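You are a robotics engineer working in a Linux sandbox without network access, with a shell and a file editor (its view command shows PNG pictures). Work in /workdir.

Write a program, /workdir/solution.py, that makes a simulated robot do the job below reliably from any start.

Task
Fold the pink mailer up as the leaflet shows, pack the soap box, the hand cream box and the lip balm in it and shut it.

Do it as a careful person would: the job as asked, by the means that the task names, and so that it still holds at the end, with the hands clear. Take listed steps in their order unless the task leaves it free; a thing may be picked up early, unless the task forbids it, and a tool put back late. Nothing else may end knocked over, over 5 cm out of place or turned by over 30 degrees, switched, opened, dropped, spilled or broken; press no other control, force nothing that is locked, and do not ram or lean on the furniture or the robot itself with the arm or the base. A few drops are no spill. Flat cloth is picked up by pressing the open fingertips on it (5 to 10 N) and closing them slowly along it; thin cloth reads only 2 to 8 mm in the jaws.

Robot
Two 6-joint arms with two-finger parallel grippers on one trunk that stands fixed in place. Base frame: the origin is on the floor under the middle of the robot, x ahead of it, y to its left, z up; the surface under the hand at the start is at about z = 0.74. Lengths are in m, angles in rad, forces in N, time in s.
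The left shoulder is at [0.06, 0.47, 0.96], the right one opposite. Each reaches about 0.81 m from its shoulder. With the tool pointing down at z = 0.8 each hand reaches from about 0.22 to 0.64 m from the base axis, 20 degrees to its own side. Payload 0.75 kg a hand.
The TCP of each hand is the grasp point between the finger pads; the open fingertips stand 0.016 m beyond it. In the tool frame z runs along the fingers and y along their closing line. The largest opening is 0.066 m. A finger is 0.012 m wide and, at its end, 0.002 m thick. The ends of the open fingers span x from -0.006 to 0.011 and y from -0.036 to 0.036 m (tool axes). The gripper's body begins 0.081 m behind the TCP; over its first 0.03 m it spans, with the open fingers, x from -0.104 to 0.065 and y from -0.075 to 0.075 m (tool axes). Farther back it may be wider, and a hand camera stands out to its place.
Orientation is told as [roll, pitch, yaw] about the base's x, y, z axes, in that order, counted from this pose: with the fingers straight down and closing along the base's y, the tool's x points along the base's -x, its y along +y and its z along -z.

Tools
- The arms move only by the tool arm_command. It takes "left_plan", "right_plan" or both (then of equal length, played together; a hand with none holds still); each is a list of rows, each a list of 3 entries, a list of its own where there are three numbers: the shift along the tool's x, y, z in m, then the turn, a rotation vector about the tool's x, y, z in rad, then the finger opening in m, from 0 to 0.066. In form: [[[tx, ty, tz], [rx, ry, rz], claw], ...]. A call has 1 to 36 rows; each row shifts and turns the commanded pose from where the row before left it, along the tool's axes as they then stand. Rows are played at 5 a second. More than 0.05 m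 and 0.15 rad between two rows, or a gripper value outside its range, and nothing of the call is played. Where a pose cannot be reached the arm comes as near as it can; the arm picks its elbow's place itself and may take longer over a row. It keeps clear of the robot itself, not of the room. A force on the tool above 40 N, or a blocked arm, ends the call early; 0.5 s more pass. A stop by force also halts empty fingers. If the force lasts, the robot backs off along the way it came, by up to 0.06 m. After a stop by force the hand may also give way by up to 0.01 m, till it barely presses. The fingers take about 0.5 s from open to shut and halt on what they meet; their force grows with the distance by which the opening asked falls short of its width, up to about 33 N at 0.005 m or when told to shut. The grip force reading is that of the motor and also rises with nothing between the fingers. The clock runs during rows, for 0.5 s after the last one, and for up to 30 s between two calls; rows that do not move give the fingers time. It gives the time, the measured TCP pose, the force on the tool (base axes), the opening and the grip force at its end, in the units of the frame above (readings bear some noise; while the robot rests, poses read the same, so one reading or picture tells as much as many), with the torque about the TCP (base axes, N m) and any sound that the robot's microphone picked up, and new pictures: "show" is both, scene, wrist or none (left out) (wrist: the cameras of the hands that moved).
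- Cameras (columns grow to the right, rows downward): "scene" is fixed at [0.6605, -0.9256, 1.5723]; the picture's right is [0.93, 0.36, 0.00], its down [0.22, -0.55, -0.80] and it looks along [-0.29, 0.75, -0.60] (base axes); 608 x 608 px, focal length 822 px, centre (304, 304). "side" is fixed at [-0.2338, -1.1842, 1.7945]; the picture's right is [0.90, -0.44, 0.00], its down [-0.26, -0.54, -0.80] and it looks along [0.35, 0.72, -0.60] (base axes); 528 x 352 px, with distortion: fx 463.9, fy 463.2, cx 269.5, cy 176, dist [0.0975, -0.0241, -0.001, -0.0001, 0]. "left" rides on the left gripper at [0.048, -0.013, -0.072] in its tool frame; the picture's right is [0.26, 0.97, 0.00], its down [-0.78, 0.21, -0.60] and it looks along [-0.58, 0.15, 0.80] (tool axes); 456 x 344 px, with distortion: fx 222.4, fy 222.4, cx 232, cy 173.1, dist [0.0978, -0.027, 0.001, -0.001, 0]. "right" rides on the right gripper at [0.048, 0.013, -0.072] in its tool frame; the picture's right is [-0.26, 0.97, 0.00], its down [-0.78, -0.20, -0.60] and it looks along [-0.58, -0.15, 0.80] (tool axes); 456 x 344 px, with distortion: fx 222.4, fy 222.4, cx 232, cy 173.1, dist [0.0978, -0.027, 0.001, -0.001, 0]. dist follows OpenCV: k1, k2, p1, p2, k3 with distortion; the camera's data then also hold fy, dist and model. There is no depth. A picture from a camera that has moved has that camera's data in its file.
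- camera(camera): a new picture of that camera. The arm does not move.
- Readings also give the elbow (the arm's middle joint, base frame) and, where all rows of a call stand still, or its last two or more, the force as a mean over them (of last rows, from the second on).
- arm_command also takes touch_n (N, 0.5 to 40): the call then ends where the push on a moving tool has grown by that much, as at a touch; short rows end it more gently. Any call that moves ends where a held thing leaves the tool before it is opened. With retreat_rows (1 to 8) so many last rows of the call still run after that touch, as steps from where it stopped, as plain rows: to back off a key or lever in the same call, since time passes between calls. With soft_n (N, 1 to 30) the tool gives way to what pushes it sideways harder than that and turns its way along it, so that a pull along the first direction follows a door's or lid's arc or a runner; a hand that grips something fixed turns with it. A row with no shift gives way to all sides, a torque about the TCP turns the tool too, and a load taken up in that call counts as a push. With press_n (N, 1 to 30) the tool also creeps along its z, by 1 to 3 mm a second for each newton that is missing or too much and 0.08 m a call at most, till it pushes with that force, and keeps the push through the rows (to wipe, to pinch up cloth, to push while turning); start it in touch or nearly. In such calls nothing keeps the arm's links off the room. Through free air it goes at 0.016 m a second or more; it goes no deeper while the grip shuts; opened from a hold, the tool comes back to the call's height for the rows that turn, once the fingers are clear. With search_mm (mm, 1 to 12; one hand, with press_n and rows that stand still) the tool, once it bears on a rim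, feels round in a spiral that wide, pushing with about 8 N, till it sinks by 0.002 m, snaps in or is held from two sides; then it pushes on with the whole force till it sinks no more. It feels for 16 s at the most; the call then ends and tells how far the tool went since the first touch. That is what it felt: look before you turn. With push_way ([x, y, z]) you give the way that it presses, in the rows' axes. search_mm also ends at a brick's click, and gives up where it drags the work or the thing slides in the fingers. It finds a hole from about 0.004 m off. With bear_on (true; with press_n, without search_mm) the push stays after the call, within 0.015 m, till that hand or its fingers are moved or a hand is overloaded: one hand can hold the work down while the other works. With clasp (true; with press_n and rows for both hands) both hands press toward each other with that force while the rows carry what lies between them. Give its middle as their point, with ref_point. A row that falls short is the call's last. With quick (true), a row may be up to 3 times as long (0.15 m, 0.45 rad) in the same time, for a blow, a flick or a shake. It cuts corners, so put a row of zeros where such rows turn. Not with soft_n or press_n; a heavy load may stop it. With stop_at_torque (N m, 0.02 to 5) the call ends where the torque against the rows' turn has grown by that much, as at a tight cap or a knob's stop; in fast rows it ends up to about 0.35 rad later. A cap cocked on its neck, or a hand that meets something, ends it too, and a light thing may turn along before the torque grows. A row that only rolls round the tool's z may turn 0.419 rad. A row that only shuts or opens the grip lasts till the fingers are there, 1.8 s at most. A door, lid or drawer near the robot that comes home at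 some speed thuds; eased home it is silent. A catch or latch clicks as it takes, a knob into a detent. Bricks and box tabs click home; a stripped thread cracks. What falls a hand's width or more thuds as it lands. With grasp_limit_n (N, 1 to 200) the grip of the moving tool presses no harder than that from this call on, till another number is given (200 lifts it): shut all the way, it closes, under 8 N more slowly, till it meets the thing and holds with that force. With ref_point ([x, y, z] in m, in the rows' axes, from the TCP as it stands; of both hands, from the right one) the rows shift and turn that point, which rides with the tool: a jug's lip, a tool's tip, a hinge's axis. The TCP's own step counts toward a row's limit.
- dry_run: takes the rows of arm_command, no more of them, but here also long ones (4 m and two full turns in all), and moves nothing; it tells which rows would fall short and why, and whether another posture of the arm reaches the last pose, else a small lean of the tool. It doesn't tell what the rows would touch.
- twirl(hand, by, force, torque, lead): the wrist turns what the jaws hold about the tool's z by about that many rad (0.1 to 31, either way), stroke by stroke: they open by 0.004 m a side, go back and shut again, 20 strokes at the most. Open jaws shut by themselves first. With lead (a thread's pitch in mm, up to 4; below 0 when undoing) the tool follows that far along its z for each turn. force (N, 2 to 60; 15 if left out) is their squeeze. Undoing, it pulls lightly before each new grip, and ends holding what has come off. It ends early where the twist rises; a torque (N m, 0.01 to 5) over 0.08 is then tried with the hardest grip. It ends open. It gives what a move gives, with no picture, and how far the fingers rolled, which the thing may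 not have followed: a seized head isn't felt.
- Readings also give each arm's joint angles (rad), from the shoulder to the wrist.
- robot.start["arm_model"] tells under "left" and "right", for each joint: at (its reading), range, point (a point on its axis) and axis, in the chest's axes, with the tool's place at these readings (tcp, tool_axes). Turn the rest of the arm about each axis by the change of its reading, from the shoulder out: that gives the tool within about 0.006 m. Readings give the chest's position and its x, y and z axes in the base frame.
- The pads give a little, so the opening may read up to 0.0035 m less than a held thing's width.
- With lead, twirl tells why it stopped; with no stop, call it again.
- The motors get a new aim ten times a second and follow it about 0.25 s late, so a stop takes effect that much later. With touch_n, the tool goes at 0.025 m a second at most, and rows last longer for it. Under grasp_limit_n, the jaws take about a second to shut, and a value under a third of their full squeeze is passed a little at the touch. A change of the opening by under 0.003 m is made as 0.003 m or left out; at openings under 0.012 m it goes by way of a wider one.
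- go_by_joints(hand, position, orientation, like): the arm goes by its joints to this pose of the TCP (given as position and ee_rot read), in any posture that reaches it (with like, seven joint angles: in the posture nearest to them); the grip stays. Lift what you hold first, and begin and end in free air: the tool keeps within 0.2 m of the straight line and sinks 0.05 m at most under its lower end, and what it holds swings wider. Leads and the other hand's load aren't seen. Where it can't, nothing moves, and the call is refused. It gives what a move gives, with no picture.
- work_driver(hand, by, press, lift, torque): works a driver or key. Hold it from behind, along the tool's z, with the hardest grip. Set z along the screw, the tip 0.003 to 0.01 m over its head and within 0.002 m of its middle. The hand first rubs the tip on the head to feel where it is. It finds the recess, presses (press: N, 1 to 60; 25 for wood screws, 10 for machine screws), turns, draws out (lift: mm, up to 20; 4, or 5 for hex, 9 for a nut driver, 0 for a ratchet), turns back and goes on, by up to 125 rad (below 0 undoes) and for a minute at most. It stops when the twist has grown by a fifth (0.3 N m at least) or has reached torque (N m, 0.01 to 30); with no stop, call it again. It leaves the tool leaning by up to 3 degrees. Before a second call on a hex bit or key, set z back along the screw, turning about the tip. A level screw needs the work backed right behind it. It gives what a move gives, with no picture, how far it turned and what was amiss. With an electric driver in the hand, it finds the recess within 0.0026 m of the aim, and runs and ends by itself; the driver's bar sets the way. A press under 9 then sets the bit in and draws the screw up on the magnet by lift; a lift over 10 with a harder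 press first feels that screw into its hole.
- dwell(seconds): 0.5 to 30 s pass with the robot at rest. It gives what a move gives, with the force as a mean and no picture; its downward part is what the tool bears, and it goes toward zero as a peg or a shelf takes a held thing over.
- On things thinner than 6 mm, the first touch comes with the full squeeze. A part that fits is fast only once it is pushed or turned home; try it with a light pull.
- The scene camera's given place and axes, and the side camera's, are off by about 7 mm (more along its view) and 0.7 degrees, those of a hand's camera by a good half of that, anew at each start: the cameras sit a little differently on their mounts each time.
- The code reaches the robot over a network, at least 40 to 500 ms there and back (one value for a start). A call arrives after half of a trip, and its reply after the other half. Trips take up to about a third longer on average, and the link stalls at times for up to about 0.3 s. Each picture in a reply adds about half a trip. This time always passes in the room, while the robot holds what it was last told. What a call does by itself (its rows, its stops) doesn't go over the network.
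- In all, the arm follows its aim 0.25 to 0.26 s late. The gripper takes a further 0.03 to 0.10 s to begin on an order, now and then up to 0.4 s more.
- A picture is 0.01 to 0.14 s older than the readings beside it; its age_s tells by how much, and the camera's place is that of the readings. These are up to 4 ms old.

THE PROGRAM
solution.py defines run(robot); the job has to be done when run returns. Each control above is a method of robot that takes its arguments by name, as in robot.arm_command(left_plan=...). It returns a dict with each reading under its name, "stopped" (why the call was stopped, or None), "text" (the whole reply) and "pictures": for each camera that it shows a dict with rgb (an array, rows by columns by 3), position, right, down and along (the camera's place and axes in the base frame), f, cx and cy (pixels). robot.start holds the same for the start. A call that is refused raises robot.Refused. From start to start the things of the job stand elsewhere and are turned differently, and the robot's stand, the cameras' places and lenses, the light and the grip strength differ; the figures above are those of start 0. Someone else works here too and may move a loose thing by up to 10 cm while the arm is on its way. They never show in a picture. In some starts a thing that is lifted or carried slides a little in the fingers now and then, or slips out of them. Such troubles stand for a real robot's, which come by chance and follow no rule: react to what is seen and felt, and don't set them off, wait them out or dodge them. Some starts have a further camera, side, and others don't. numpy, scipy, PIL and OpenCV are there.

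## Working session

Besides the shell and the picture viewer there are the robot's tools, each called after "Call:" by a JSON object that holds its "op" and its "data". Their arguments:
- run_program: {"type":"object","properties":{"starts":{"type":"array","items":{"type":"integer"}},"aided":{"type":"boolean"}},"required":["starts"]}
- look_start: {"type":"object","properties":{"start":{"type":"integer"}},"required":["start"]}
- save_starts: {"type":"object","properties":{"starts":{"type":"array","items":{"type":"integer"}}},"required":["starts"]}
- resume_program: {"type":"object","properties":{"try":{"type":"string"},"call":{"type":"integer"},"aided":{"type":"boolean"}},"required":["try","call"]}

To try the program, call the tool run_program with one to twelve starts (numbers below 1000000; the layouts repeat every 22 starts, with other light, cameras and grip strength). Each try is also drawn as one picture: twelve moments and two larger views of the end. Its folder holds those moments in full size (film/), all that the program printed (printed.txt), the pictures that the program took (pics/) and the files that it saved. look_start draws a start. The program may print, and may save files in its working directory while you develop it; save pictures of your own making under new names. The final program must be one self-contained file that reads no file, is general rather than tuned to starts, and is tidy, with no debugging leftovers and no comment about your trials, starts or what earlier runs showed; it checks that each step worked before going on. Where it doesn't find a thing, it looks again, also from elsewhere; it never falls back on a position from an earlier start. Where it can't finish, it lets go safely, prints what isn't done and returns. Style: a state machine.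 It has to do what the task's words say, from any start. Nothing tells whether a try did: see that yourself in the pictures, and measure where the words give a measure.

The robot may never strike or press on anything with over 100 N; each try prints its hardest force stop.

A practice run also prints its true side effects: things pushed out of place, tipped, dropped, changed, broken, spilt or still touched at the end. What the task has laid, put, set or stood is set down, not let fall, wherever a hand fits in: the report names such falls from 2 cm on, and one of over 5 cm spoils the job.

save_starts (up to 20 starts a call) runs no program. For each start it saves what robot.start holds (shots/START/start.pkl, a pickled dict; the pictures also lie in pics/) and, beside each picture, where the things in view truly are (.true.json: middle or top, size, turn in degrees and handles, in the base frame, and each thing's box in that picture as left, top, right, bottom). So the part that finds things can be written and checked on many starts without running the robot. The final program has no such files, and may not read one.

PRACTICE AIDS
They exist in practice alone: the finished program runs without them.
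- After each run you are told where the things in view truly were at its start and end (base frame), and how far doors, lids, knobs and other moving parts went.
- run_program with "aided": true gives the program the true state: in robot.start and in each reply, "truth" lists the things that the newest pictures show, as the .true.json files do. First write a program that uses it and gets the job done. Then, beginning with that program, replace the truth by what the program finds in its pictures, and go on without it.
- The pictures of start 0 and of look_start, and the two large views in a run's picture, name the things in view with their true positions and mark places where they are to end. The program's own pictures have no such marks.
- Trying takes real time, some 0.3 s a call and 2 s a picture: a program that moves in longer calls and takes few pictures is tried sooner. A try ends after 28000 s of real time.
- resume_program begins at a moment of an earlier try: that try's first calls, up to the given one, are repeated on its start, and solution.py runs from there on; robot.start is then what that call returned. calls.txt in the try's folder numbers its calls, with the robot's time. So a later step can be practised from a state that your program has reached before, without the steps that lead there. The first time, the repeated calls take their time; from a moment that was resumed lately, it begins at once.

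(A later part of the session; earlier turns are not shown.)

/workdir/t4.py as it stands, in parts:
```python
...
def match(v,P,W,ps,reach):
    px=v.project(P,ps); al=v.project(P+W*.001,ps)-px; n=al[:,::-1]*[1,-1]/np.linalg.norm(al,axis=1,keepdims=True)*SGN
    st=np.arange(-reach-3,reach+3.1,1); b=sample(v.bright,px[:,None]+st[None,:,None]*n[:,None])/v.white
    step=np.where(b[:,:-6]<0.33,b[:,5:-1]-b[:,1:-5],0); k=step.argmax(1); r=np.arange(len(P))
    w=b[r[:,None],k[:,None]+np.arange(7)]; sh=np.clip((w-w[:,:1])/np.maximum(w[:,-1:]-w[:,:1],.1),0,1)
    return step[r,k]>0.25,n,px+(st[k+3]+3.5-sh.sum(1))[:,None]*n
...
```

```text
truly, at the end (base frame, m): caddy handle middle [0.425, -0.455, 0.812], turned 180.0 degrees; pink mailer left wall top middle [0.41, 0.116, 0.804], turned to 94.9 degrees (shut 90.0, open 0.0); pink mailer left outer wall middle [0.41, 0.119, 0.773], turned to 89.6 degrees (shut 90.0, open 0.0); pink mailer left lid wing middle [0.411, 0.108, 0.779], turned to 88.0 degrees (shut 90.0, open 0.0); pink mailer left inner wall middle [0.41, 0.112, 0.773], turned to 85.4 degrees (shut 90.0, open 0.0); pink mailer right wall top middle [0.405, -0.075, 0.804], turned to 94.9 degrees (shut 90.0, open 0.0); pink mailer right outer wall middle [0.405, -0.078, 0.773], turned to 89.6 degrees (shut 90.0, open 0.0); pink mailer right lid wing middle [0.406, -0.067, 0.779], turned to 88.2 degrees (shut 90.0, open 0.0); pink mailer right inner wall middle [0.405, -0.071, 0.773], turned to 85.1 degrees (shut 90.0, open 0.0); purple cap middle [0.395, -0.535, 0.754], turned 180.0 degrees; pink mailer lid middle [0.408, 0.02, 0.802], turned to 91.5 degrees (shut 90.0, open 0.0); pink mailer front wall middle [0.351, 0.022, 0.773], turned to 89.4 degrees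 (shut 90.0, open 0.0); orange bottle middle [0.505, -0.515, 0.782], turned -90.0 degrees; pink mailer back wall middle [0.464, 0.019, 0.773], turned to 90.9 degrees (shut 90.0, open 0.0); green cap middle [0.395, -0.605, 0.754], turned 180.0 degrees; purple bottle middle [0.505, -0.59, 0.782], turned -90.0 degrees
truly, parts that move: pink mailer right wall top turns from 90 (shut) to 0 (open) degrees: 0 at the start, 0 to 98.7 on the way, 94.9 at the end; pink mailer right outer wall turns from 90 (shut) to 0 (open) degrees: -0 at the start, -0 to 90.4 on the way, 89.6 at the end; pink mailer right inner wall turns from 90 (shut) to 0 (open) degrees: 0 at the start, -0.1 to 108 on the way, 85.1 at the end; pink mailer right back ear turns from 90 (shut) to 0 (open) degrees: 0 at the start, -1 to 137.7 on the way, 89.5 at the end; pink mailer left outer wall turns from 90 (shut) to 0 (open) degrees: -0 at the start, -7.6 to 90.3 on the way, 89.6 at the end; pink mailer left front ear turns from 90 (shut) to 0 (open) degrees: -0 at the start, -14.3 to 140.5 on the way, 89.5 at the end; pink mailer right front ear turns from 90 (shut) to 0 (open) degrees: -0 at the start, -14.3 to 147.7 on the way, 89.5 at the end; pink mailer left wall top turns from 90 (shut) to 0 (open) degrees: 0 at the start, 0 to 98.6 on the way, 94.9 at the end

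start 306: the program ran to its end; ended at 1519 s after 865 calls; force stops 0; side effects: none; picture: runs/098_start306/film.png
truly, at the start (base frame, m): pink mailer middle [0.285, -0.093, 0.741], turned -100.0 degrees; soap box middle [0.394, -0.421, 0.748], turned -130.0 degrees; pink mailer inside top [0.288, -0.094, 0.743], turned -100.0 degrees; hand cream box middle [0.483, -0.278, 0.748], turned 51.0 degrees; lip balm middle [0.267, 0.373, 0.748], turned 112.0 degrees; caddy handle middle [0.325, -0.455, 0.812], turned -180.0 degrees; pink mailer left back ear middle [0.39, 0.011, 0.741], turned to 0.0 degrees (shut 90.0, open 0.0); pink mailer left outer wall middle [0.306, 0.035, 0.741], turned to -0.0 degrees (shut 90.0, open 0.0); pink mailer left wall top middle [0.312, 0.069, 0.741], turned to 0.0 degrees (shut 90.0, open 0.0); pink mailer left inner wall middle [0.318, 0.103, 0.741], turned to 0.0 degrees (shut 90.0, open 0.0); pink mailer back wall middle [0.371, -0.108, 0.741], turned to -0.0 degrees (shut 90.0, open 0.0); pink mailer left lid wing middle [0.475, -0.014, 0.741], turned to 0.0 degrees (shut 90.0, open 0.0); orange bottle middle [0.405, -0.515, 0.782], turned -90.0 degrees; pink mailer right back ear middle [0.35, -0.226, 0.741], turned to 0.0 degrees (shut 90.0, open 0.0); pink mailer left front ear middle [0.219, 0.039, 0.741], turned to -0.0 degrees (shut 90.0, open 0.0); pink mailer right lid wing middle [0.439, -0.231, 0.741], turned to 0.0 degrees (shut 90.0, open 0.0)
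truly, at the end (base frame, m): caddy handle middle [0.325, -0.455, 0.812], turned -180.0 degrees; pink mailer left wall top middle [0.447, 0.109, 0.804], turned to 93.7 degrees (shut 90.0, open 0.0); pink mailer right wall top middle [0.406, -0.077, 0.804], turned to 94.8 degrees (shut 90.0, open 0.0); orange bottle middle [0.405, -0.515, 0.782], turned -90.0 degrees; pink mailer left outer wall middle [0.448, 0.112, 0.773], turned to 89.6 degrees (shut 90.0, open 0.0); pink mailer left lid wing middle [0.447, 0.101, 0.779], turned to 89.0 degrees (shut 90.0, open 0.0); pink mailer left inner wall middle [0.446, 0.105, 0.773], turned to 85.7 degrees (shut 90.0, open 0.0); pink mailer right outer wall middle [0.405, -0.08, 0.773], turned to 89.6 degrees (shut 90.0, open 0.0); pink mailer right lid wing middle [0.409, -0.07, 0.779], turned to 88.3 degrees (shut 90.0, open 0.0); pink mailer right inner wall middle [0.407, -0.073, 0.773], turned to 85.3 degrees (shut 90.0, open 0.0); purple cap middle [0.295, -0.535, 0.754], turned -180.0 degrees; pink mailer front wall middle [0.371, 0.028, 0.773], turned to 89.4 degrees (shut 90.0, open 0.0); pink mailer lid middle [0.427, 0.016, 0.802], turned to 91.5 degrees (shut 90.0, open 0.0); purple bottle middle [0.405, -0.59, 0.782], turned -90.0 degrees; green cap middle [0.295, -0.605, 0.754], turned -180.0 degrees; pink mailer back wall middle [0.481, 0.004, 0.773], turned to 90.9 degrees (shut 90.0, open 0.0)
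truly, parts that move: pink mailer left back ear turns from 90 (shut) to 0 (open) degrees: 0 at the start, -12 to 132.7 on the way, 89.5 at the end; pink mailer left outer wall turns from 90 (shut) to 0 (open) degrees: -0 at the start, -6.5 to 90.4 on the way, 89.6 at the end; pink mailer left wall top turns from 90 (shut) to 0 (open) degrees: 0 at the start, -0.1 to 98.7 on the way, 93.7 at the end; pink mailer left inner wall turns from 90 (shut) to 0 (open) degrees: 0 at the start, 0 to 105.8 on the way, 85.7 at the end; pink mailer back wall turns from 90 (shut) to 0 (open) degrees: -0 at the start, -0 to 121.3 on the way, 90.9 at the end; pink mailer left lid wing turns from 90 (shut) to 0 (open) degrees: 0 at the start, -1.7 to 89 on the way, 89 at the end; pink mailer right back ear turns from 90 (shut) to 0 (open) degrees: 0 at the start, -2.6 to 141.6 on the way, 89.5 at the end; pink mailer left front ear turns from 90 (shut) to 0 (open) degrees: -0 at the start, -19.7 to 144.2 on the way, 89.5 at the end
shut the lid: the fingertip slid off the tuck

start 307: the program ran to its end; ended at 1396 s after 770 calls; force stops 0; side effects: none; picture: runs/098_start307/film.png
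truly, at the start (base frame, m): pink mailer middle [0.305, 0.031, 0.741], turned -100.0 degrees; soap box middle [0.481, -0.411, 0.748], turned 33.0 degrees; pink mailer inside top [0.309, 0.03, 0.743], turned -100.0 degrees; hand cream box middle [0.417, -0.241, 0.748], turned -13.0 degrees; lip balm middle [0.532, 0.189, 0.748], turned -153.0 degrees; pink mailer right inner wall middle [0.27, -0.165, 0.741], turned to 0.0 degrees (shut 90.0, open 0.0); pink mailer left outer wall middle [0.328, 0.159, 0.741], turned to -0.0 degrees (shut 90.0, open 0.0); pink mailer right back ear middle [0.369, -0.102, 0.741], turned to 0.0 degrees (shut 90.0, open 0.0); pink mailer right wall top middle [0.276, -0.131, 0.741], turned to 0.0 degrees (shut 90.0, open 0.0); pink mailer left back ear middle [0.411, 0.134, 0.741], turned to 0.0 degrees (shut 90.0, open 0.0); pink mailer back wall middle [0.392, 0.015, 0.741], turned to -0.0 degrees (shut 90.0, open 0.0); caddy handle middle [0.325, -0.455, 0.812], turned 180.0 degrees; pink mailer left wall top middle [0.334, 0.193, 0.741], turned to 0.0 degrees (shut 90.0, open 0.0); pink mailer right outer wall middle [0.282, -0.097, 0.741], turned to -0.0 degrees (shut 90.0, open 0.0); pink mailer left front ear middle [0.241, 0.164, 0.741], turned to -0.0 degrees (shut 90.0, open 0.0); pink mailer front wall middle [0.218, 0.046, 0.741], turned to 0.0 degrees (shut 90.0, open 0.0)
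truly, at the end (base frame, m): caddy handle middle [0.325, -0.455, 0.812], turned 180.0 degrees; pink mailer left wall top middle [0.405, 0.124, 0.805], turned to 89.2 degrees (shut 90.0, open 0.0); pink mailer left outer wall middle [0.405, 0.128, 0.773], turned to 89.6 degrees (shut 90.0, open 0.0); pink mailer left lid wing middle [0.406, 0.117, 0.779], turned to 89.0 degrees (shut 90.0, open 0.0); pink mailer left inner wall middle [0.405, 0.121, 0.774], turned to 90.2 degrees (shut 90.0, open 0.0); pink mailer right wall top middle [0.409, -0.066, 0.805], turned to 84.9 degrees (shut 90.0, open 0.0); orange bottle middle [0.405, -0.515, 0.782], turned -90.0 degrees; pink mailer right outer wall middle [0.409, -0.069, 0.773], turned to 89.6 degrees (shut 90.0, open 0.0); pink mailer right inner wall middle [0.409, -0.063, 0.774], turned to 95.5 degrees (shut 90.0, open 0.0); pink mailer right lid wing middle [0.41, -0.059, 0.779], turned to 87.9 degrees (shut 90.0, open 0.0); purple cap middle [0.295, -0.535, 0.754], turned 180.0 degrees; pink mailer lid middle [0.408, 0.029, 0.802], turned to 91.5 degrees (shut 90.0, open 0.0); pink mailer front wall middle [0.35, 0.028, 0.773], turned to 89.4 degrees (shut 90.0, open 0.0); purple bottle middle [0.405, -0.59, 0.782], turned -90.0 degrees; pink mailer back wall middle [0.463, 0.03, 0.773], turned to 90.9 degrees (shut 90.0, open 0.0); green cap middle [0.295, -0.605, 0.754], turned 180.0 degrees
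truly, parts that move: pink mailer right inner wall turns from 90 (shut) to 0 (open) degrees: 0 at the start, 0 to 108.7 on the way, 95.5 at the end; pink mailer left outer wall turns from 90 (shut) to 0 (open) degrees: -0 at the start, -5.6 to 90.4 on the way, 89.6 at the end; pink mailer right back ear turns from 90 (shut) to 0 (open) degrees: 0 at the start, -1 to 134.2 on the way, 89.5 at the end; pink mailer right wall top turns from 90 (shut) to 0 (open) degrees: 0 at the start, -0.1 to 84.9 on the way, 84.9 at the end; pink mailer left back ear turns from 90 (shut) to 0 (open) degrees: 0 at the start, -6.7 to 135.1 on the way, 89.5 at the end; pink mailer back wall turns from 90 (shut) to 0 (open) degrees: -0 at the start, -0 to 114.3 on the way, 90.9 at the end; pink mailer left wall top turns from 90 (shut) to 0 (open) degrees: 0 at the start, -0.2 to 99 on the way, 89.2 at the end; pink mailer right outer wall turns from 90 (shut) to 0 (open) degrees: -0 at the start, -0 to 90.4 on the way, 89.6 at the end
make room: an item slipped out of the fingers

start 308: the program ran to its end; ended at 1376 s after 766 calls; force stops 0; side effects: none; picture: runs/098_start308/film.png
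truly, at the start (base frame, m): pink mailer middle [0.309, 0.004, 0.741], turned -107.0 degrees; soap box middle [0.355, -0.298, 0.748], turned 45.0 degrees; pink mailer inside top [0.313, 0.003, 0.743], turned -107.0 degrees; hand cream box middle [0.53, -0.214, 0.748], turned -170.0 degrees; lip balm middle [0.414, 0.313, 0.748], turned 162.0 degrees; pink mailer right back ear middle [0.357, -0.136, 0.741], turned to 0.0 degrees (shut 90.0, open 0.0); pink mailer right lid wing middle [0.445, -0.152, 0.741], turned to 0.0 degrees (shut 90.0, open 0.0); pink mailer left outer wall middle [0.347, 0.128, 0.741], turned to -0.0 degrees (shut 90.0, open 0.0); pink mailer right wall top middle [0.261, -0.154, 0.741], turned to 0.0 degrees (shut 90.0, open 0.0); pink mailer right inner wall middle [0.252, -0.187, 0.741], turned to 0.0 degrees (shut 90.0, open 0.0); pink mailer left wall top middle [0.357, 0.162, 0.741], turned to 0.0 degrees (shut 90.0, open 0.0); pink mailer right outer wall middle [0.272, -0.121, 0.741], turned to -0.0 degrees (shut 90.0, open 0.0); pink mailer left front ear middle [0.261, 0.144, 0.741], turned to -0.0 degrees (shut 90.0, open 0.0); pink mailer left inner wall middle [0.367, 0.194, 0.741], turned to 0.0 degrees (shut 90.0, open 0.0); pink mailer left back ear middle [0.427, 0.094, 0.741], turned to 0.0 degrees (shut 90.0, open 0.0); pink mailer back wall middle [0.394, -0.022, 0.741], turned to -0.0 degrees (shut 90.0, open 0.0)
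truly, at the end (base frame, m): caddy handle middle [0.325, -0.455, 0.812], turned 180.0 degrees; pink mailer left wall top middle [0.41, 0.114, 0.805], turned to 90.1 degrees (shut 90.0, open 0.0); pink mailer left outer wall middle [0.41, 0.118, 0.773], turned to 89.6 degrees (shut 90.0, open 0.0); pink mailer left lid wing middle [0.411, 0.107, 0.779], turned to 89.0 degrees (shut 90.0, open 0.0); pink mailer left inner wall middle [0.41, 0.111, 0.774], turned to 89.2 degrees (shut 90.0, open 0.0); pink mailer right wall top middle [0.406, -0.076, 0.804], turned to 94.8 degrees (shut 90.0, open 0.0); orange bottle middle [0.405, -0.515, 0.782], turned -90.0 degrees; pink mailer right outer wall middle [0.406, -0.079, 0.773], turned to 89.6 degrees (shut 90.0, open 0.0); pink mailer right lid wing middle [0.407, -0.069, 0.779], turned to 88.1 degrees (shut 90.0, open 0.0); pink mailer right inner wall middle [0.406, -0.073, 0.773], turned to 85.4 degrees (shut 90.0, open 0.0); purple cap middle [0.295, -0.535, 0.754], turned 180.0 degrees; pink mailer lid middle [0.408, 0.019, 0.802], turned to 91.3 degrees (shut 90.0, open 0.0); pink mailer front wall middle [0.351, 0.02, 0.773], turned to 89.2 degrees (shut 90.0, open 0.0); purple bottle middle [0.405, -0.59, 0.782], turned -90.0 degrees; green cap middle [0.295, -0.605, 0.754], turned 180.0 degrees; pink mailer back wall middle [0.464, 0.018, 0.773], turned to 91.1 degrees (shut 90.0, open 0.0)
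truly, parts that move: pink mailer right back ear turns from 90 (shut) to 0 (open) degrees: 0 at the start, -1.1 to 134.1 on the way, 89.5 at the end; pink mailer right lid wing turns from 90 (shut) to 0 (open) degrees: 0 at the start, 0 to 90.7 on the way, 88.1 at the end; pink mailer left outer wall turns from 90 (shut) to 0 (open) degrees: -0 at the start, -4.3 to 90.4 on the way, 89.6 at the end; pink mailer right wall top turns from 90 (shut) to 0 (open) degrees: 0 at the start, 0 to 99.1 on the way, 94.8 at the end; pink mailer right inner wall turns from 90 (shut) to 0 (open) degrees: 0 at the start, -0.1 to 106.7 on the way, 85.4 at the end; pink mailer left wall top turns from 90 (shut) to 0 (open) degrees: 0 at the start, 0 to 98.8 on the way, 90.1 at the end; pink mailer right outer wall turns from 90 (shut) to 0 (open) degrees: -0 at the start, -0 to 90.4 on the way, 89.6 at the end; pink mailer left front ear turns from 90 (shut) to 0 (open) degrees: -0 at the start, -17.1 to 148.6 on the way, 89.5 at the end
make room: the fingers missed the hand cream box

start 309: the program ran to its end; ended at 1312 s after 694 calls; force stops 0; side effects: none; picture: runs/098_start309/film.png
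truly, at the start (base frame, m): pink mailer middle [0.324, 0.023, 0.741], turned -86.0 degrees; soap box middle [0.33, -0.261, 0.748], turned -8.0 degrees; pink mailer inside top [0.328, 0.023, 0.743], turned -86.0 degrees; hand cream box middle [0.449, -0.359, 0.748], turned -97.0 degrees; lip balm middle [0.584, 0.282, 0.748], turned -57.0 degrees; pink mailer right inner wall middle [0.339, -0.176, 0.741], turned to 0.0 degrees (shut 90.0, open 0.0); pink mailer right wall top middle [0.336, -0.142, 0.741], turned to 0.0 degrees (shut 90.0, open 0.0); pink mailer right outer wall middle [0.334, -0.107, 0.741], turned to -0.0 degrees (shut 90.0, open 0.0); pink mailer left outer wall middle [0.315, 0.152, 0.741], turned to -0.0 degrees (shut 90.0, open 0.0); pink mailer back wall middle [0.412, 0.029, 0.741], turned to -0.0 degrees (shut 90.0, open 0.0); pink mailer left back ear middle [0.402, 0.149, 0.741], turned to 0.0 degrees (shut 90.0, open 0.0); pink mailer right back ear middle [0.42, -0.091, 0.741], turned to 0.0 degrees (shut 90.0, open 0.0); caddy handle middle [0.375, -0.455, 0.812], turned 180.0 degrees; pink mailer right front ear middle [0.247, -0.104, 0.741], turned to -0.0 degrees (shut 90.0, open 0.0); pink mailer left wall top middle [0.312, 0.187, 0.741], turned to 0.0 degrees (shut 90.0, open 0.0); pink mailer front wall middle [0.237, 0.016, 0.741], turned to 0.0 degrees (shut 90.0, open 0.0)
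truly, at the end (base frame, m): caddy handle middle [0.375, -0.455, 0.812], turned 180.0 degrees; pink mailer left wall top middle [0.413, 0.099, 0.804], turned to 91.6 degrees (shut 90.0, open 0.0); pink mailer right wall top middle [0.404, -0.091, 0.804], turned to 94.8 degrees (shut 90.0, open 0.0); pink mailer left outer wall middle [0.413, 0.103, 0.773], turned to 89.6 degrees (shut 90.0, open 0.0); pink mailer left lid wing middle [0.414, 0.092, 0.779], turned to 89.0 degrees (shut 90.0, open 0.0); pink mailer left inner wall middle [0.413, 0.096, 0.773], turned to 87.7 degrees (shut 90.0, open 0.0); pink mailer right outer wall middle [0.404, -0.094, 0.773], turned to 89.6 degrees (shut 90.0, open 0.0); pink mailer right lid wing middle [0.406, -0.083, 0.779], turned to 89.0 degrees (shut 90.0, open 0.0); pink mailer right inner wall middle [0.405, -0.087, 0.773], turned to 84.5 degrees (shut 90.0, open 0.0); purple cap middle [0.345, -0.535, 0.754], turned 180.0 degrees; orange bottle middle [0.455, -0.515, 0.782], turned -90.0 degrees; pink mailer lid middle [0.409, 0.004, 0.802], turned to 91.5 degrees (shut 90.0, open 0.0); pink mailer front wall middle [0.352, 0.007, 0.773], turned to 89.4 degrees (shut 90.0, open 0.0); pink mailer tuck flap middle [0.355, 0.007, 0.772], turned to 88.1 degrees (shut 90.0, open 0.0); green cap middle [0.345, -0.605, 0.754], turned 180.0 degrees; purple bottle middle [0.455, -0.59, 0.782], turned -90.0 degrees
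truly, parts that move: pink mailer right inner wall turns from 90 (shut) to 0 (open) degrees: 0 at the start, -0.4 to 103 on the way, 84.5 at the end; pink mailer right wall top turns from 90 (shut) to 0 (open) degrees: 0 at the start, 0 to 99.3 on the way, 94.8 at the end; pink mailer right outer wall turns from 90 (shut) to 0 (open) degrees: -0 at the start, -0 to 90.4 on the way, 89.6 at the end; pink mailer left outer wall turns from 90 (shut) to 0 (open) degrees: -0 at the start, -0.7 to 90.4 on the way, 89.6 at the end; pink mailer back wall turns from 90 (shut) to 0 (open) degrees: -0 at the start, -0 to 114.5 on the way, 90.9 at the end; pink mailer left back ear turns from 90 (shut) to 0 (open) degrees: 0 at the start, -3.6 to 140.2 on the way, 89.5 at the end; pink mailer right back ear turns from 90 (shut) to 0 (open) degrees: 0 at the start, -3.6 to 135.8 on the way, 89.5 at the end; pink mailer right front ear turns from 90 (shut) to 0 (open) degrees: -0 at the start, -14.4 to 148.1 on the way, 89.5 at the end

start 310: the program ran to its end; ended at 1534 s after 768 calls; force stops 0; side effects: none; picture: runs/098_start310/film.png
truly, at the start (base frame, m): pink mailer middle [0.277, 0.09, 0.741], turned -119.0 degrees; soap box middle [0.502, -0.235, 0.748], turned 113.0 degrees; pink mailer inside top [0.281, 0.088, 0.743], turned -119.0 degrees; hand cream box middle [0.36, -0.227, 0.748], turned -76.0 degrees; lip balm middle [0.374, 0.407, 0.748], turned 75.0 degrees; pink mailer left inner wall middle [0.375, 0.263, 0.741], turned to 0.0 degrees (shut 90.0, open 0.0); pink mailer left wall top middle [0.358, 0.234, 0.741], turned to 0.0 degrees (shut 90.0, open 0.0); pink mailer left outer wall middle [0.341, 0.203, 0.741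], turned to -0.0 degrees (shut 90.0, open 0.0); pink mailer left back ear middle [0.411, 0.152, 0.741], turned to 0.0 degrees (shut 90.0, open 0.0); pink mailer left front ear middle [0.26, 0.237, 0.741], turned to -0.0 degrees (shut 90.0, open 0.0); pink mailer left lid wing middle [0.483, 0.1, 0.741], turned to 0.0 degrees (shut 90.0, open 0.0); pink mailer right lid wing middle [0.375, -0.092, 0.741], turned to 0.0 degrees (shut 90.0, open 0.0); caddy handle middle [0.325, -0.355, 0.812], turned 180.0 degrees; pink mailer right back ear middle [0.294, -0.057, 0.741], turned to 0.0 degrees (shut 90.0, open 0.0); pink mailer back wall middle [0.354, 0.047, 0.741], turned to -0.0 degrees (shut 90.0, open 0.0); pink mailer right wall top middle [0.196, -0.054, 0.741], turned to 0.0 degrees (shut 90.0, open 0.0)
truly, at the end (base frame, m): caddy handle middle [0.325, -0.355, 0.812], turned 180.0 degrees; orange bottle middle [0.405, -0.415, 0.782], turned -90.0 degrees; purple cap middle [0.295, -0.435, 0.754], turned 180.0 degrees; pink mailer left wall top middle [0.394, 0.116, 0.804], turned to 91.1 degrees (shut 90.0, open 0.0); pink mailer left outer wall middle [0.394, 0.119, 0.773], turned to 89.6 degrees (shut 90.0, open 0.0); purple bottle middle [0.405, -0.49, 0.782], turned -90.0 degrees; pink mailer left lid wing middle [0.395, 0.108, 0.779], turned to 89.0 degrees (shut 90.0, open 0.0); pink mailer left inner wall middle [0.394, 0.112, 0.773], turned to 88.2 degrees (shut 90.0, open 0.0); pink mailer right wall top middle [0.396, -0.074, 0.804], turned to 94.8 degrees (shut 90.0, open 0.0); green cap middle [0.295, -0.505, 0.754], turned 180.0 degrees; pink mailer right outer wall middle [0.396, -0.078, 0.773], turned to 89.6 degrees (shut 90.0, open 0.0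); pink mailer right lid wing middle [0.396, -0.067, 0.779], turned to 89.0 degrees (shut 90.0, open 0.0); pink mailer right inner wall middle [0.395, -0.071, 0.773], turned to 84.6 degrees (shut 90.0, open 0.0); pink mailer lid middle [0.395, 0.021, 0.802], turned to 91.2 degrees (shut 90.0, open 0.0); green bottle middle [0.405, -0.565, 0.782], turned -90.0 degrees; pink mailer front wall middle [0.338, 0.02, 0.773], turned to 89.2 degrees (shut 90.0, open 0.0)
truly, parts that move: pink mailer left inner wall turns from 90 (shut) to 0 (open) degrees: 0 at the start, 0 to 109.3 on the way, 88.2 at the end; pink mailer left wall top turns from 90 (shut) to 0 (open) degrees: 0 at the start, 0 to 95.1 on the way, 91.1 at the end; pink mailer left outer wall turns from 90 (shut) to 0 (open) degrees: -0 at the start, -4.5 to 90.4 on the way, 89.6 at the end; pink mailer left back ear turns from 90 (shut) to 0 (open) degrees: 0 at the start, -10 to 135.4 on the way, 89.5 at the end; pink mailer left front ear turns from 90 (shut) to 0 (open) degrees: -0 at the start, -18.8 to 141.2 on the way, 89.5 at the end; pink mailer left lid wing turns from 90 (shut) to 0 (open) degrees: 0 at the start, 0 to 89.9 on the way, 89 at the end; pink mailer right lid wing turns from 90 (shut) to 0 (open) degrees: 0 at the start, 0 to 91.2 on the way, 89 at the end; pink mailer right back ear turns from 90 (shut) to 0 (open) degrees: 0 at the start, -10 to 142.2 on the way, 89.5 at the end
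make room: the fingers missed the hand cream box
make room: a hand cannot get there
```

```bash
cd /workdir; cat inbox.py; ls runs/098_start300/ runs/098_start300/film | tr '\n' ' '; ls runs/098_start300/pics | tail -50 | tr '\n' ' '
```

```text
import sys,pickle,glob; sys.path.insert(0,'/workdir')
from lib import *
np.set_printoptions(precision=0,suppress=True)
for d in sorted(glob.glob(f'runs/{sys.argv[1]}_*')):
    got={}
    for f in sorted(glob.glob(d+'/views_*.pkl'),key=lambda f:-int(f.split('_')[-1][:-4]))[:9]:
        _,m,T=pickle.load(open(f,'rb')); t=T.get('pink mailer')
        if t: m=Mailer(*t['centre'][:2],t['yaw']+90)
        for n in SHAPES:
            if n in T and n not in got: got[n]=f"{n[:4]}@{f.split('_')[-1][:-4]} {m.local(np.array(T[n]['centre']))} y{(T[n]['yaw']-m.yaw+90)%180-90:.0f} t{T[n].get('tilt',0):.0f}"
        if len(got)==3: break
    print(d[5:],' | '.join(got.get(n,'?') for n in SHAPES))
runs/098_start300/: calls.txt film film.png pics printed.txt solution.py  runs/098_start300/film: 00_0s.png 01_101s.png 02_191s.png 03_374s.png 04_554s.png 05_708s.png 06_815s.png 07_985s.png 08_1062s.png 09_1164s.png 10_1223s.png 11_1299s.png 642_side.json 642_side.png 643_right.json 643_right.png 656_scene.json 656_scene.png 657_side.json 657_side.png 658_left.json 658_left.png 659_right.json 659_right.png 661_scene.json 661_scene.png 662_side.json 662_side.png 663_right.json 663_right.png 669_scene.json 669_scene.png 670_side.json 670_side.png 671_left.json 671_left.png 684_scene.json 684_scene.png 685_side.json 685_side.png 686_left.json 686_left.png 691_scene.json 691_scene.png 692_side.json 692_side.png 693_left.json 693_left.png 704_scene.json 704_scene.png 705_side.json 705_side.png 706_left.json 706_left.png 707_right.json 707_right.png 709_scene.json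 709_scene.png 710_side.json 710_side.png 711_left.json 711_left.png 
```

```bash
cd /workdir; cat > packed.py <<'E'
import sys,glob,os,cv2,numpy as np
tiles=[]
for d in sorted(glob.glob(f'runs/{sys.argv[1]}_*')):
    fs=sorted(glob.glob(d+'/pics/*.png'),key=lambda f:int(os.path.basename(f).split('_')[0]))
    pairs=[(a,b) for a,b in zip(fs,fs[1:]) if 'left' in a and 'right' in b]
    k=3+2*open(d+'/printed.txt').read().count('shut the lid:')
    ims=[cv2.imread(f)[110:290,130:330] for f in pairs[-k]]+[cv2.imread(pairs[-1][0])[110:290,130:330]]
    ims=[np.uint8(255*(im/255.)**0.6) for im in ims]
    t=np.hstack(ims); cv2.putText(t,d[-3:],(2,14),0,.5,(0,255,255),1); tiles.append(np.pad(t,((2,2),(4,4),(0,0))))
while len(tiles)%3: tiles.append(np.zeros_like(tiles[0]))
cv2.imwrite('v/m.png',np.vstack([np.hstack(tiles[i:i+3]) for i in range(0,len(tiles),3)]))
E
python packed.py 098
```

```text
(no output)
```

View /workdir/v/m.png

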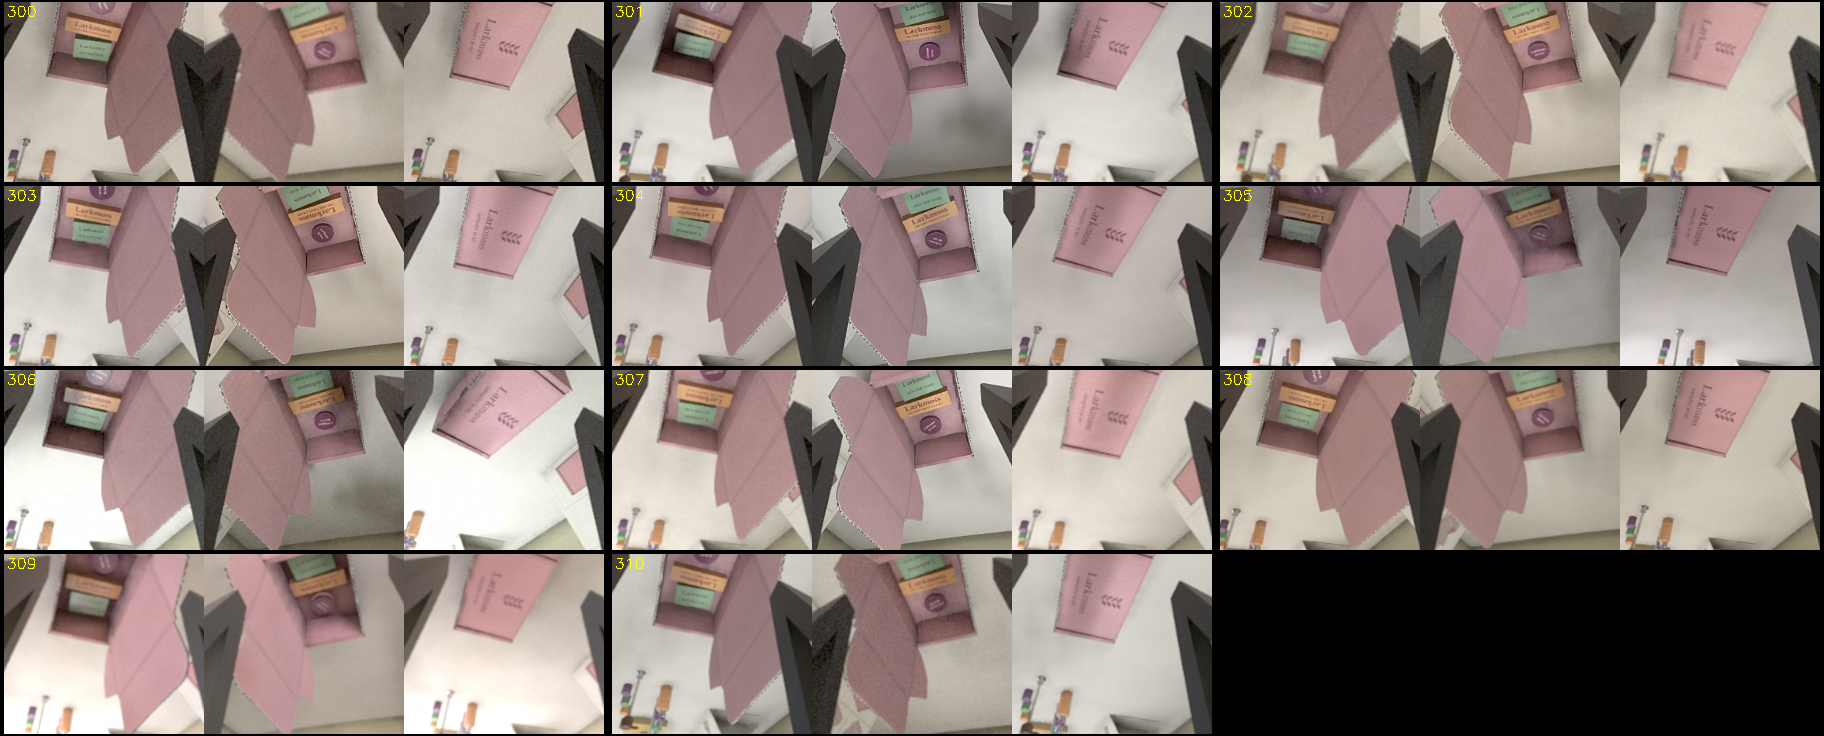

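```bash
cd /workdir; cp solution.py final_098.py
cat > wrap.py <<'E'
"""dev: wraps long code lines at the shallowest bracketed comma or operator"""
import glob,io,tokenize,ast,sys,re
W=130
def candidates(src,row):
    stack=[];out=[];prev=None
    for t in tokenize.generate_tokens(io.StringIO(src).readline):
        if t.start[0]>row: break
        if t.start[0]==row and stack and prev and prev.end[0]==row and t.type not in(tokenize.NL,tokenize.COMMENT):
            kind=0 if t.string in('for','if','or','and') else 1 if prev.string==',' else 2 if t.string in('+','|','*','@','&') and t.start[1]>prev.end[1] and prev.string!=',' else None
            if kind is not None: out.append((len(stack),kind,t.start[1],stack[-1]))
        if t.type==tokenize.OP and t.string in'([{': stack.append(t.end[1])
        if t.type==tokenize.OP and t.string in')]}': stack.pop()
        if t.type not in(tokenize.NL,tokenize.NEWLINE,tokenize.INDENT,tokenize.DEDENT): prev=t
    return out,len(stack)
for f in sorted(glob.glob('src/[a-y]_*.py')):
    src=open(f).read(); L=src.split('\n'); before=ast.dump(ast.parse(src))
    for i in reversed(range(len(L))):
        l=L[i]
        if len(l)>W and not re.match(r'\s*(log|st|wlog|seen|truth)\(',l):
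            c,left=candidates(src,i+1); c=[k for k in c if k[2]<=W and k[3]+len(l)-k[2]<=W and k[2]-k[3]>8 and len(l)-k[2]>10]
            if not c or left: print(f'{f}:{i+1}:{l}'); continue
            d,k,col,ind=min(c,key=lambda k:(k[0],k[1],-k[2]))
            if ind>75: print(f'{f}:{i+1}:{l}'); continue
            L[i:i+1]=[l[:col].rstrip(),' '*ind+l[col:]]
            if len(sys.argv)<2: print('   >',L[i][-40:],'//',L[i+1].strip()[:30],ind)
    new='\n'.join(L); assert ast.dump(ast.parse(new))==before
    if len(sys.argv)>1: open(f,'w').write(new)
E
python wrap.py
```

```text
   > , TABLE + np.arange(0.025, 0.16, 0.008), // indexing='ij') 26
   > (centre=item.centre + item.axes @ p[:3], // axes=item.axes @ turn(p[3:] *  29
   > .multiply(TIN[::2], scale)).astype(int)] // for scale in (0.41, 0.59)) 24
src/c_vision.py:307:            return max((Item('lip balm', vec(x, y, TABLE + 0.021), rz(angle + 90 * np.argmax(sides)) @ rx(lean), False) for lean in (90, -90)),
src/c_vision.py:296:        return sum(unit(view.pose[0] - tin.centre) @ tin.axes[:, 2] * sample((view.tints['lip balm'] - 0.7) * ~view.dark, face) @ view.inside(face)
src/c_vision.py:276:        """How many views show its outline. Far to the side one less counts: all look the same way, so a tall thing may pass for it."""
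   > > 0.15), view.project(floor)), (15, 15)) // for view in views if view.arm] 23
   > - after) * min(1, (arm.hand == short[1]) // * float(short[2]) / (np.linalg 58
   > (blank.origin + vec(x, s * y, z) / 1000, // tool_axes(vec(1, s, 1) * wrist 43
   > 0, 90, 150), (-0.3, 0.1, 1), (s, 0, 0)), // ((60, 170, 170), (0.1, 0.2, 1) 46
src/f_bench.py:170:            for (x, y, z), wrist, closing in (((30, 150, 170), (0.4, 0.1, 1), (0, 1, 0)), ((-20, 90, 130), (0.1, 0.6, 1), (0, 1, 0)),
   > elf.mailer.point(20, 60 * arm.side, 30), // self.mailer.axes @ (-0.3, arm. 46
   > es) for a, b in zip(aims[:-2], aims[1:]) // for share in (0.25, 0.5, 0.75, 23
   >  tool_axes(wrist, closing), gap, finger, // R[:, 2] * force) 19
   > 3, {'lid': (48, 72), 'tuck': (95, 120)}, // shapes=[{'lid': 54, 'tuck': 11 18
src/g_fold.py:432:        steps = ((-5, 25, 0, 0, 2), (-5, 50, 0, 2, 3), (0, 75, 0, 4, 4), (3, 102, 0, 6, 5), (15, 102, 0, 6, 5), (25, 100, 0, 6, 4),
   > aim, -35, 50 * arm.side, 42), step=0.01, // touch_n=15) 26
src/g_fold.py:415:            return self.on(name, {'lid': lid, name: wing}, (189, 113.5 * s, 0), (1, 0.27 * s, np.interp(wing, (40, 95), (0, -slant))),
   > lace(gap=0, push=vec(0, 0, -4)), rest=3, // grasp_limit_n=200) 26
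   > push=vec(0, 0, -8)), step=0.003, rest=2, // grasp_limit_n=7) 26
   > rist[1] * arm.side, 34 + 20 * wrist[1]), // self.beside(aim(), 0, 5 * arm. 26
src/g_fold.py:320:        """Holds the back wall by an ear, just short of upright: leaning either way, it would be in the way of the side wall's top."""
   > np.sin(twist), -np.cos(twist), 0), 0.048 // if roll > 50 else 0, s, force, 27
src/g_fold.py:285:        aim = self.against(f'{hand} inner', folds, (np.interp(stage, (100, 150), (8, 41)), s * (229 if roll < 15 else 196)), wrist,
   > e, (20, 100, 165), (0.12, -0.1, -0.84)), // s * np.interp(stage, (20, 70,  17
   >  *[self.beside(free, u, v * arm.side, w) // for u, v, w in ((-4, 15, 25),  35
   > 40), (0, 2.5, 4))) for angle in angles], // step=0.007) 26
   >  arm.side, 0), (-1, 0.15 * arm.side, 0), // (0, 0, arm.side), gap) 27
   > push=vec(*-0.6 * pushing.push[:2], -22)) // for pushing in aims]}, step=0. 49
   > 90, -18, 10, 3, 4), (105, -22, 5, 3, 6), // (118, -24, 0, 2, 9)) 23
src/g_fold.py:73:        self.hands.go(arm, *[aim(edge + depth * inward, push * inward - 6 * up) for depth, push in ((0, 2), (2, force / 2 + 1), (2, force + 1))],
   > turned) / 1500 - 4 * min(room, 0.07), x, // y, turned)) 34
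   >  if self.room_from_folding(item) < 0.045 // or not self.grasp_of(item, Tru 16
   > n (0.3, 0.6, 1)] + [Mailer(x, WORK_Y, 0) // for x in (0.33, WORK_X, WORK_X 75
   > nt - item.centre))[:2], grasp.point[2]), // axes=twist @ grasp.axes) 31
   >  31, -3, -15, -27), (0, 6, -6, 13, -13), // (0, 0.015, -0.015)): 52
   > + out * distance + (0, 0, 0.011), gap=0) // for distance in (0.03, -0.014) 30
   > ad + dx, (0.33 + dy) * arm.side, TABLE), // (x * lean, y * lean * arm.side 37
   > , 'lid': (-15, 5), names[0]: (80, 100)}, // shapes=[dict(zip(names, folds) 25
src/i_job.py:82:        """A wall that is not locked springs open. One that stands without having clicked is pressed once more before it counts."""
src/i_job.py:56:            'pack the lip balm': State(partial(self.pack, 'lip balm'), partial(self.is_packed, 'lip balm'), "fold the lid's wings in"),
src/i_job.py:55:            'pack the hand cream box': State(partial(self.pack, 'hand cream box'), partial(self.is_packed, 'hand cream box'), 'pack the lip balm'),
src/i_job.py:54:            'pack the soap box': State(partial(self.pack, 'soap box'), partial(self.is_packed, 'soap box'), 'pack the hand cream box'),
src/i_job.py:53:            'press the walls home': State(self.seat_walls, partial(self.wall_stands, right), 'pack the soap box', 'lock the right wall'),
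src/i_job.py:52:            'lock the right wall': State(partial(self.fold_wall, right), partial(self.wall_stands, right), 'press the walls home'),
src/i_job.py:46:                                                                 'right front ear': (-25, 5)} | lid, {'front': 72}), 'fold the left ears'),
src/i_job.py:42:            'raise the back wall': State(self.raise_back, stand({'back': (0, 70), 'lid': (-10, 10), 'left wing': (0, 40)}, {'back': 30}),
src/i_job.py:41:            "lift the lid's wing": State(self.lift_wing_if_flat, stand({'left wing': (0, 50)}, {'left wing': 12}), 'raise the back wall'),
```

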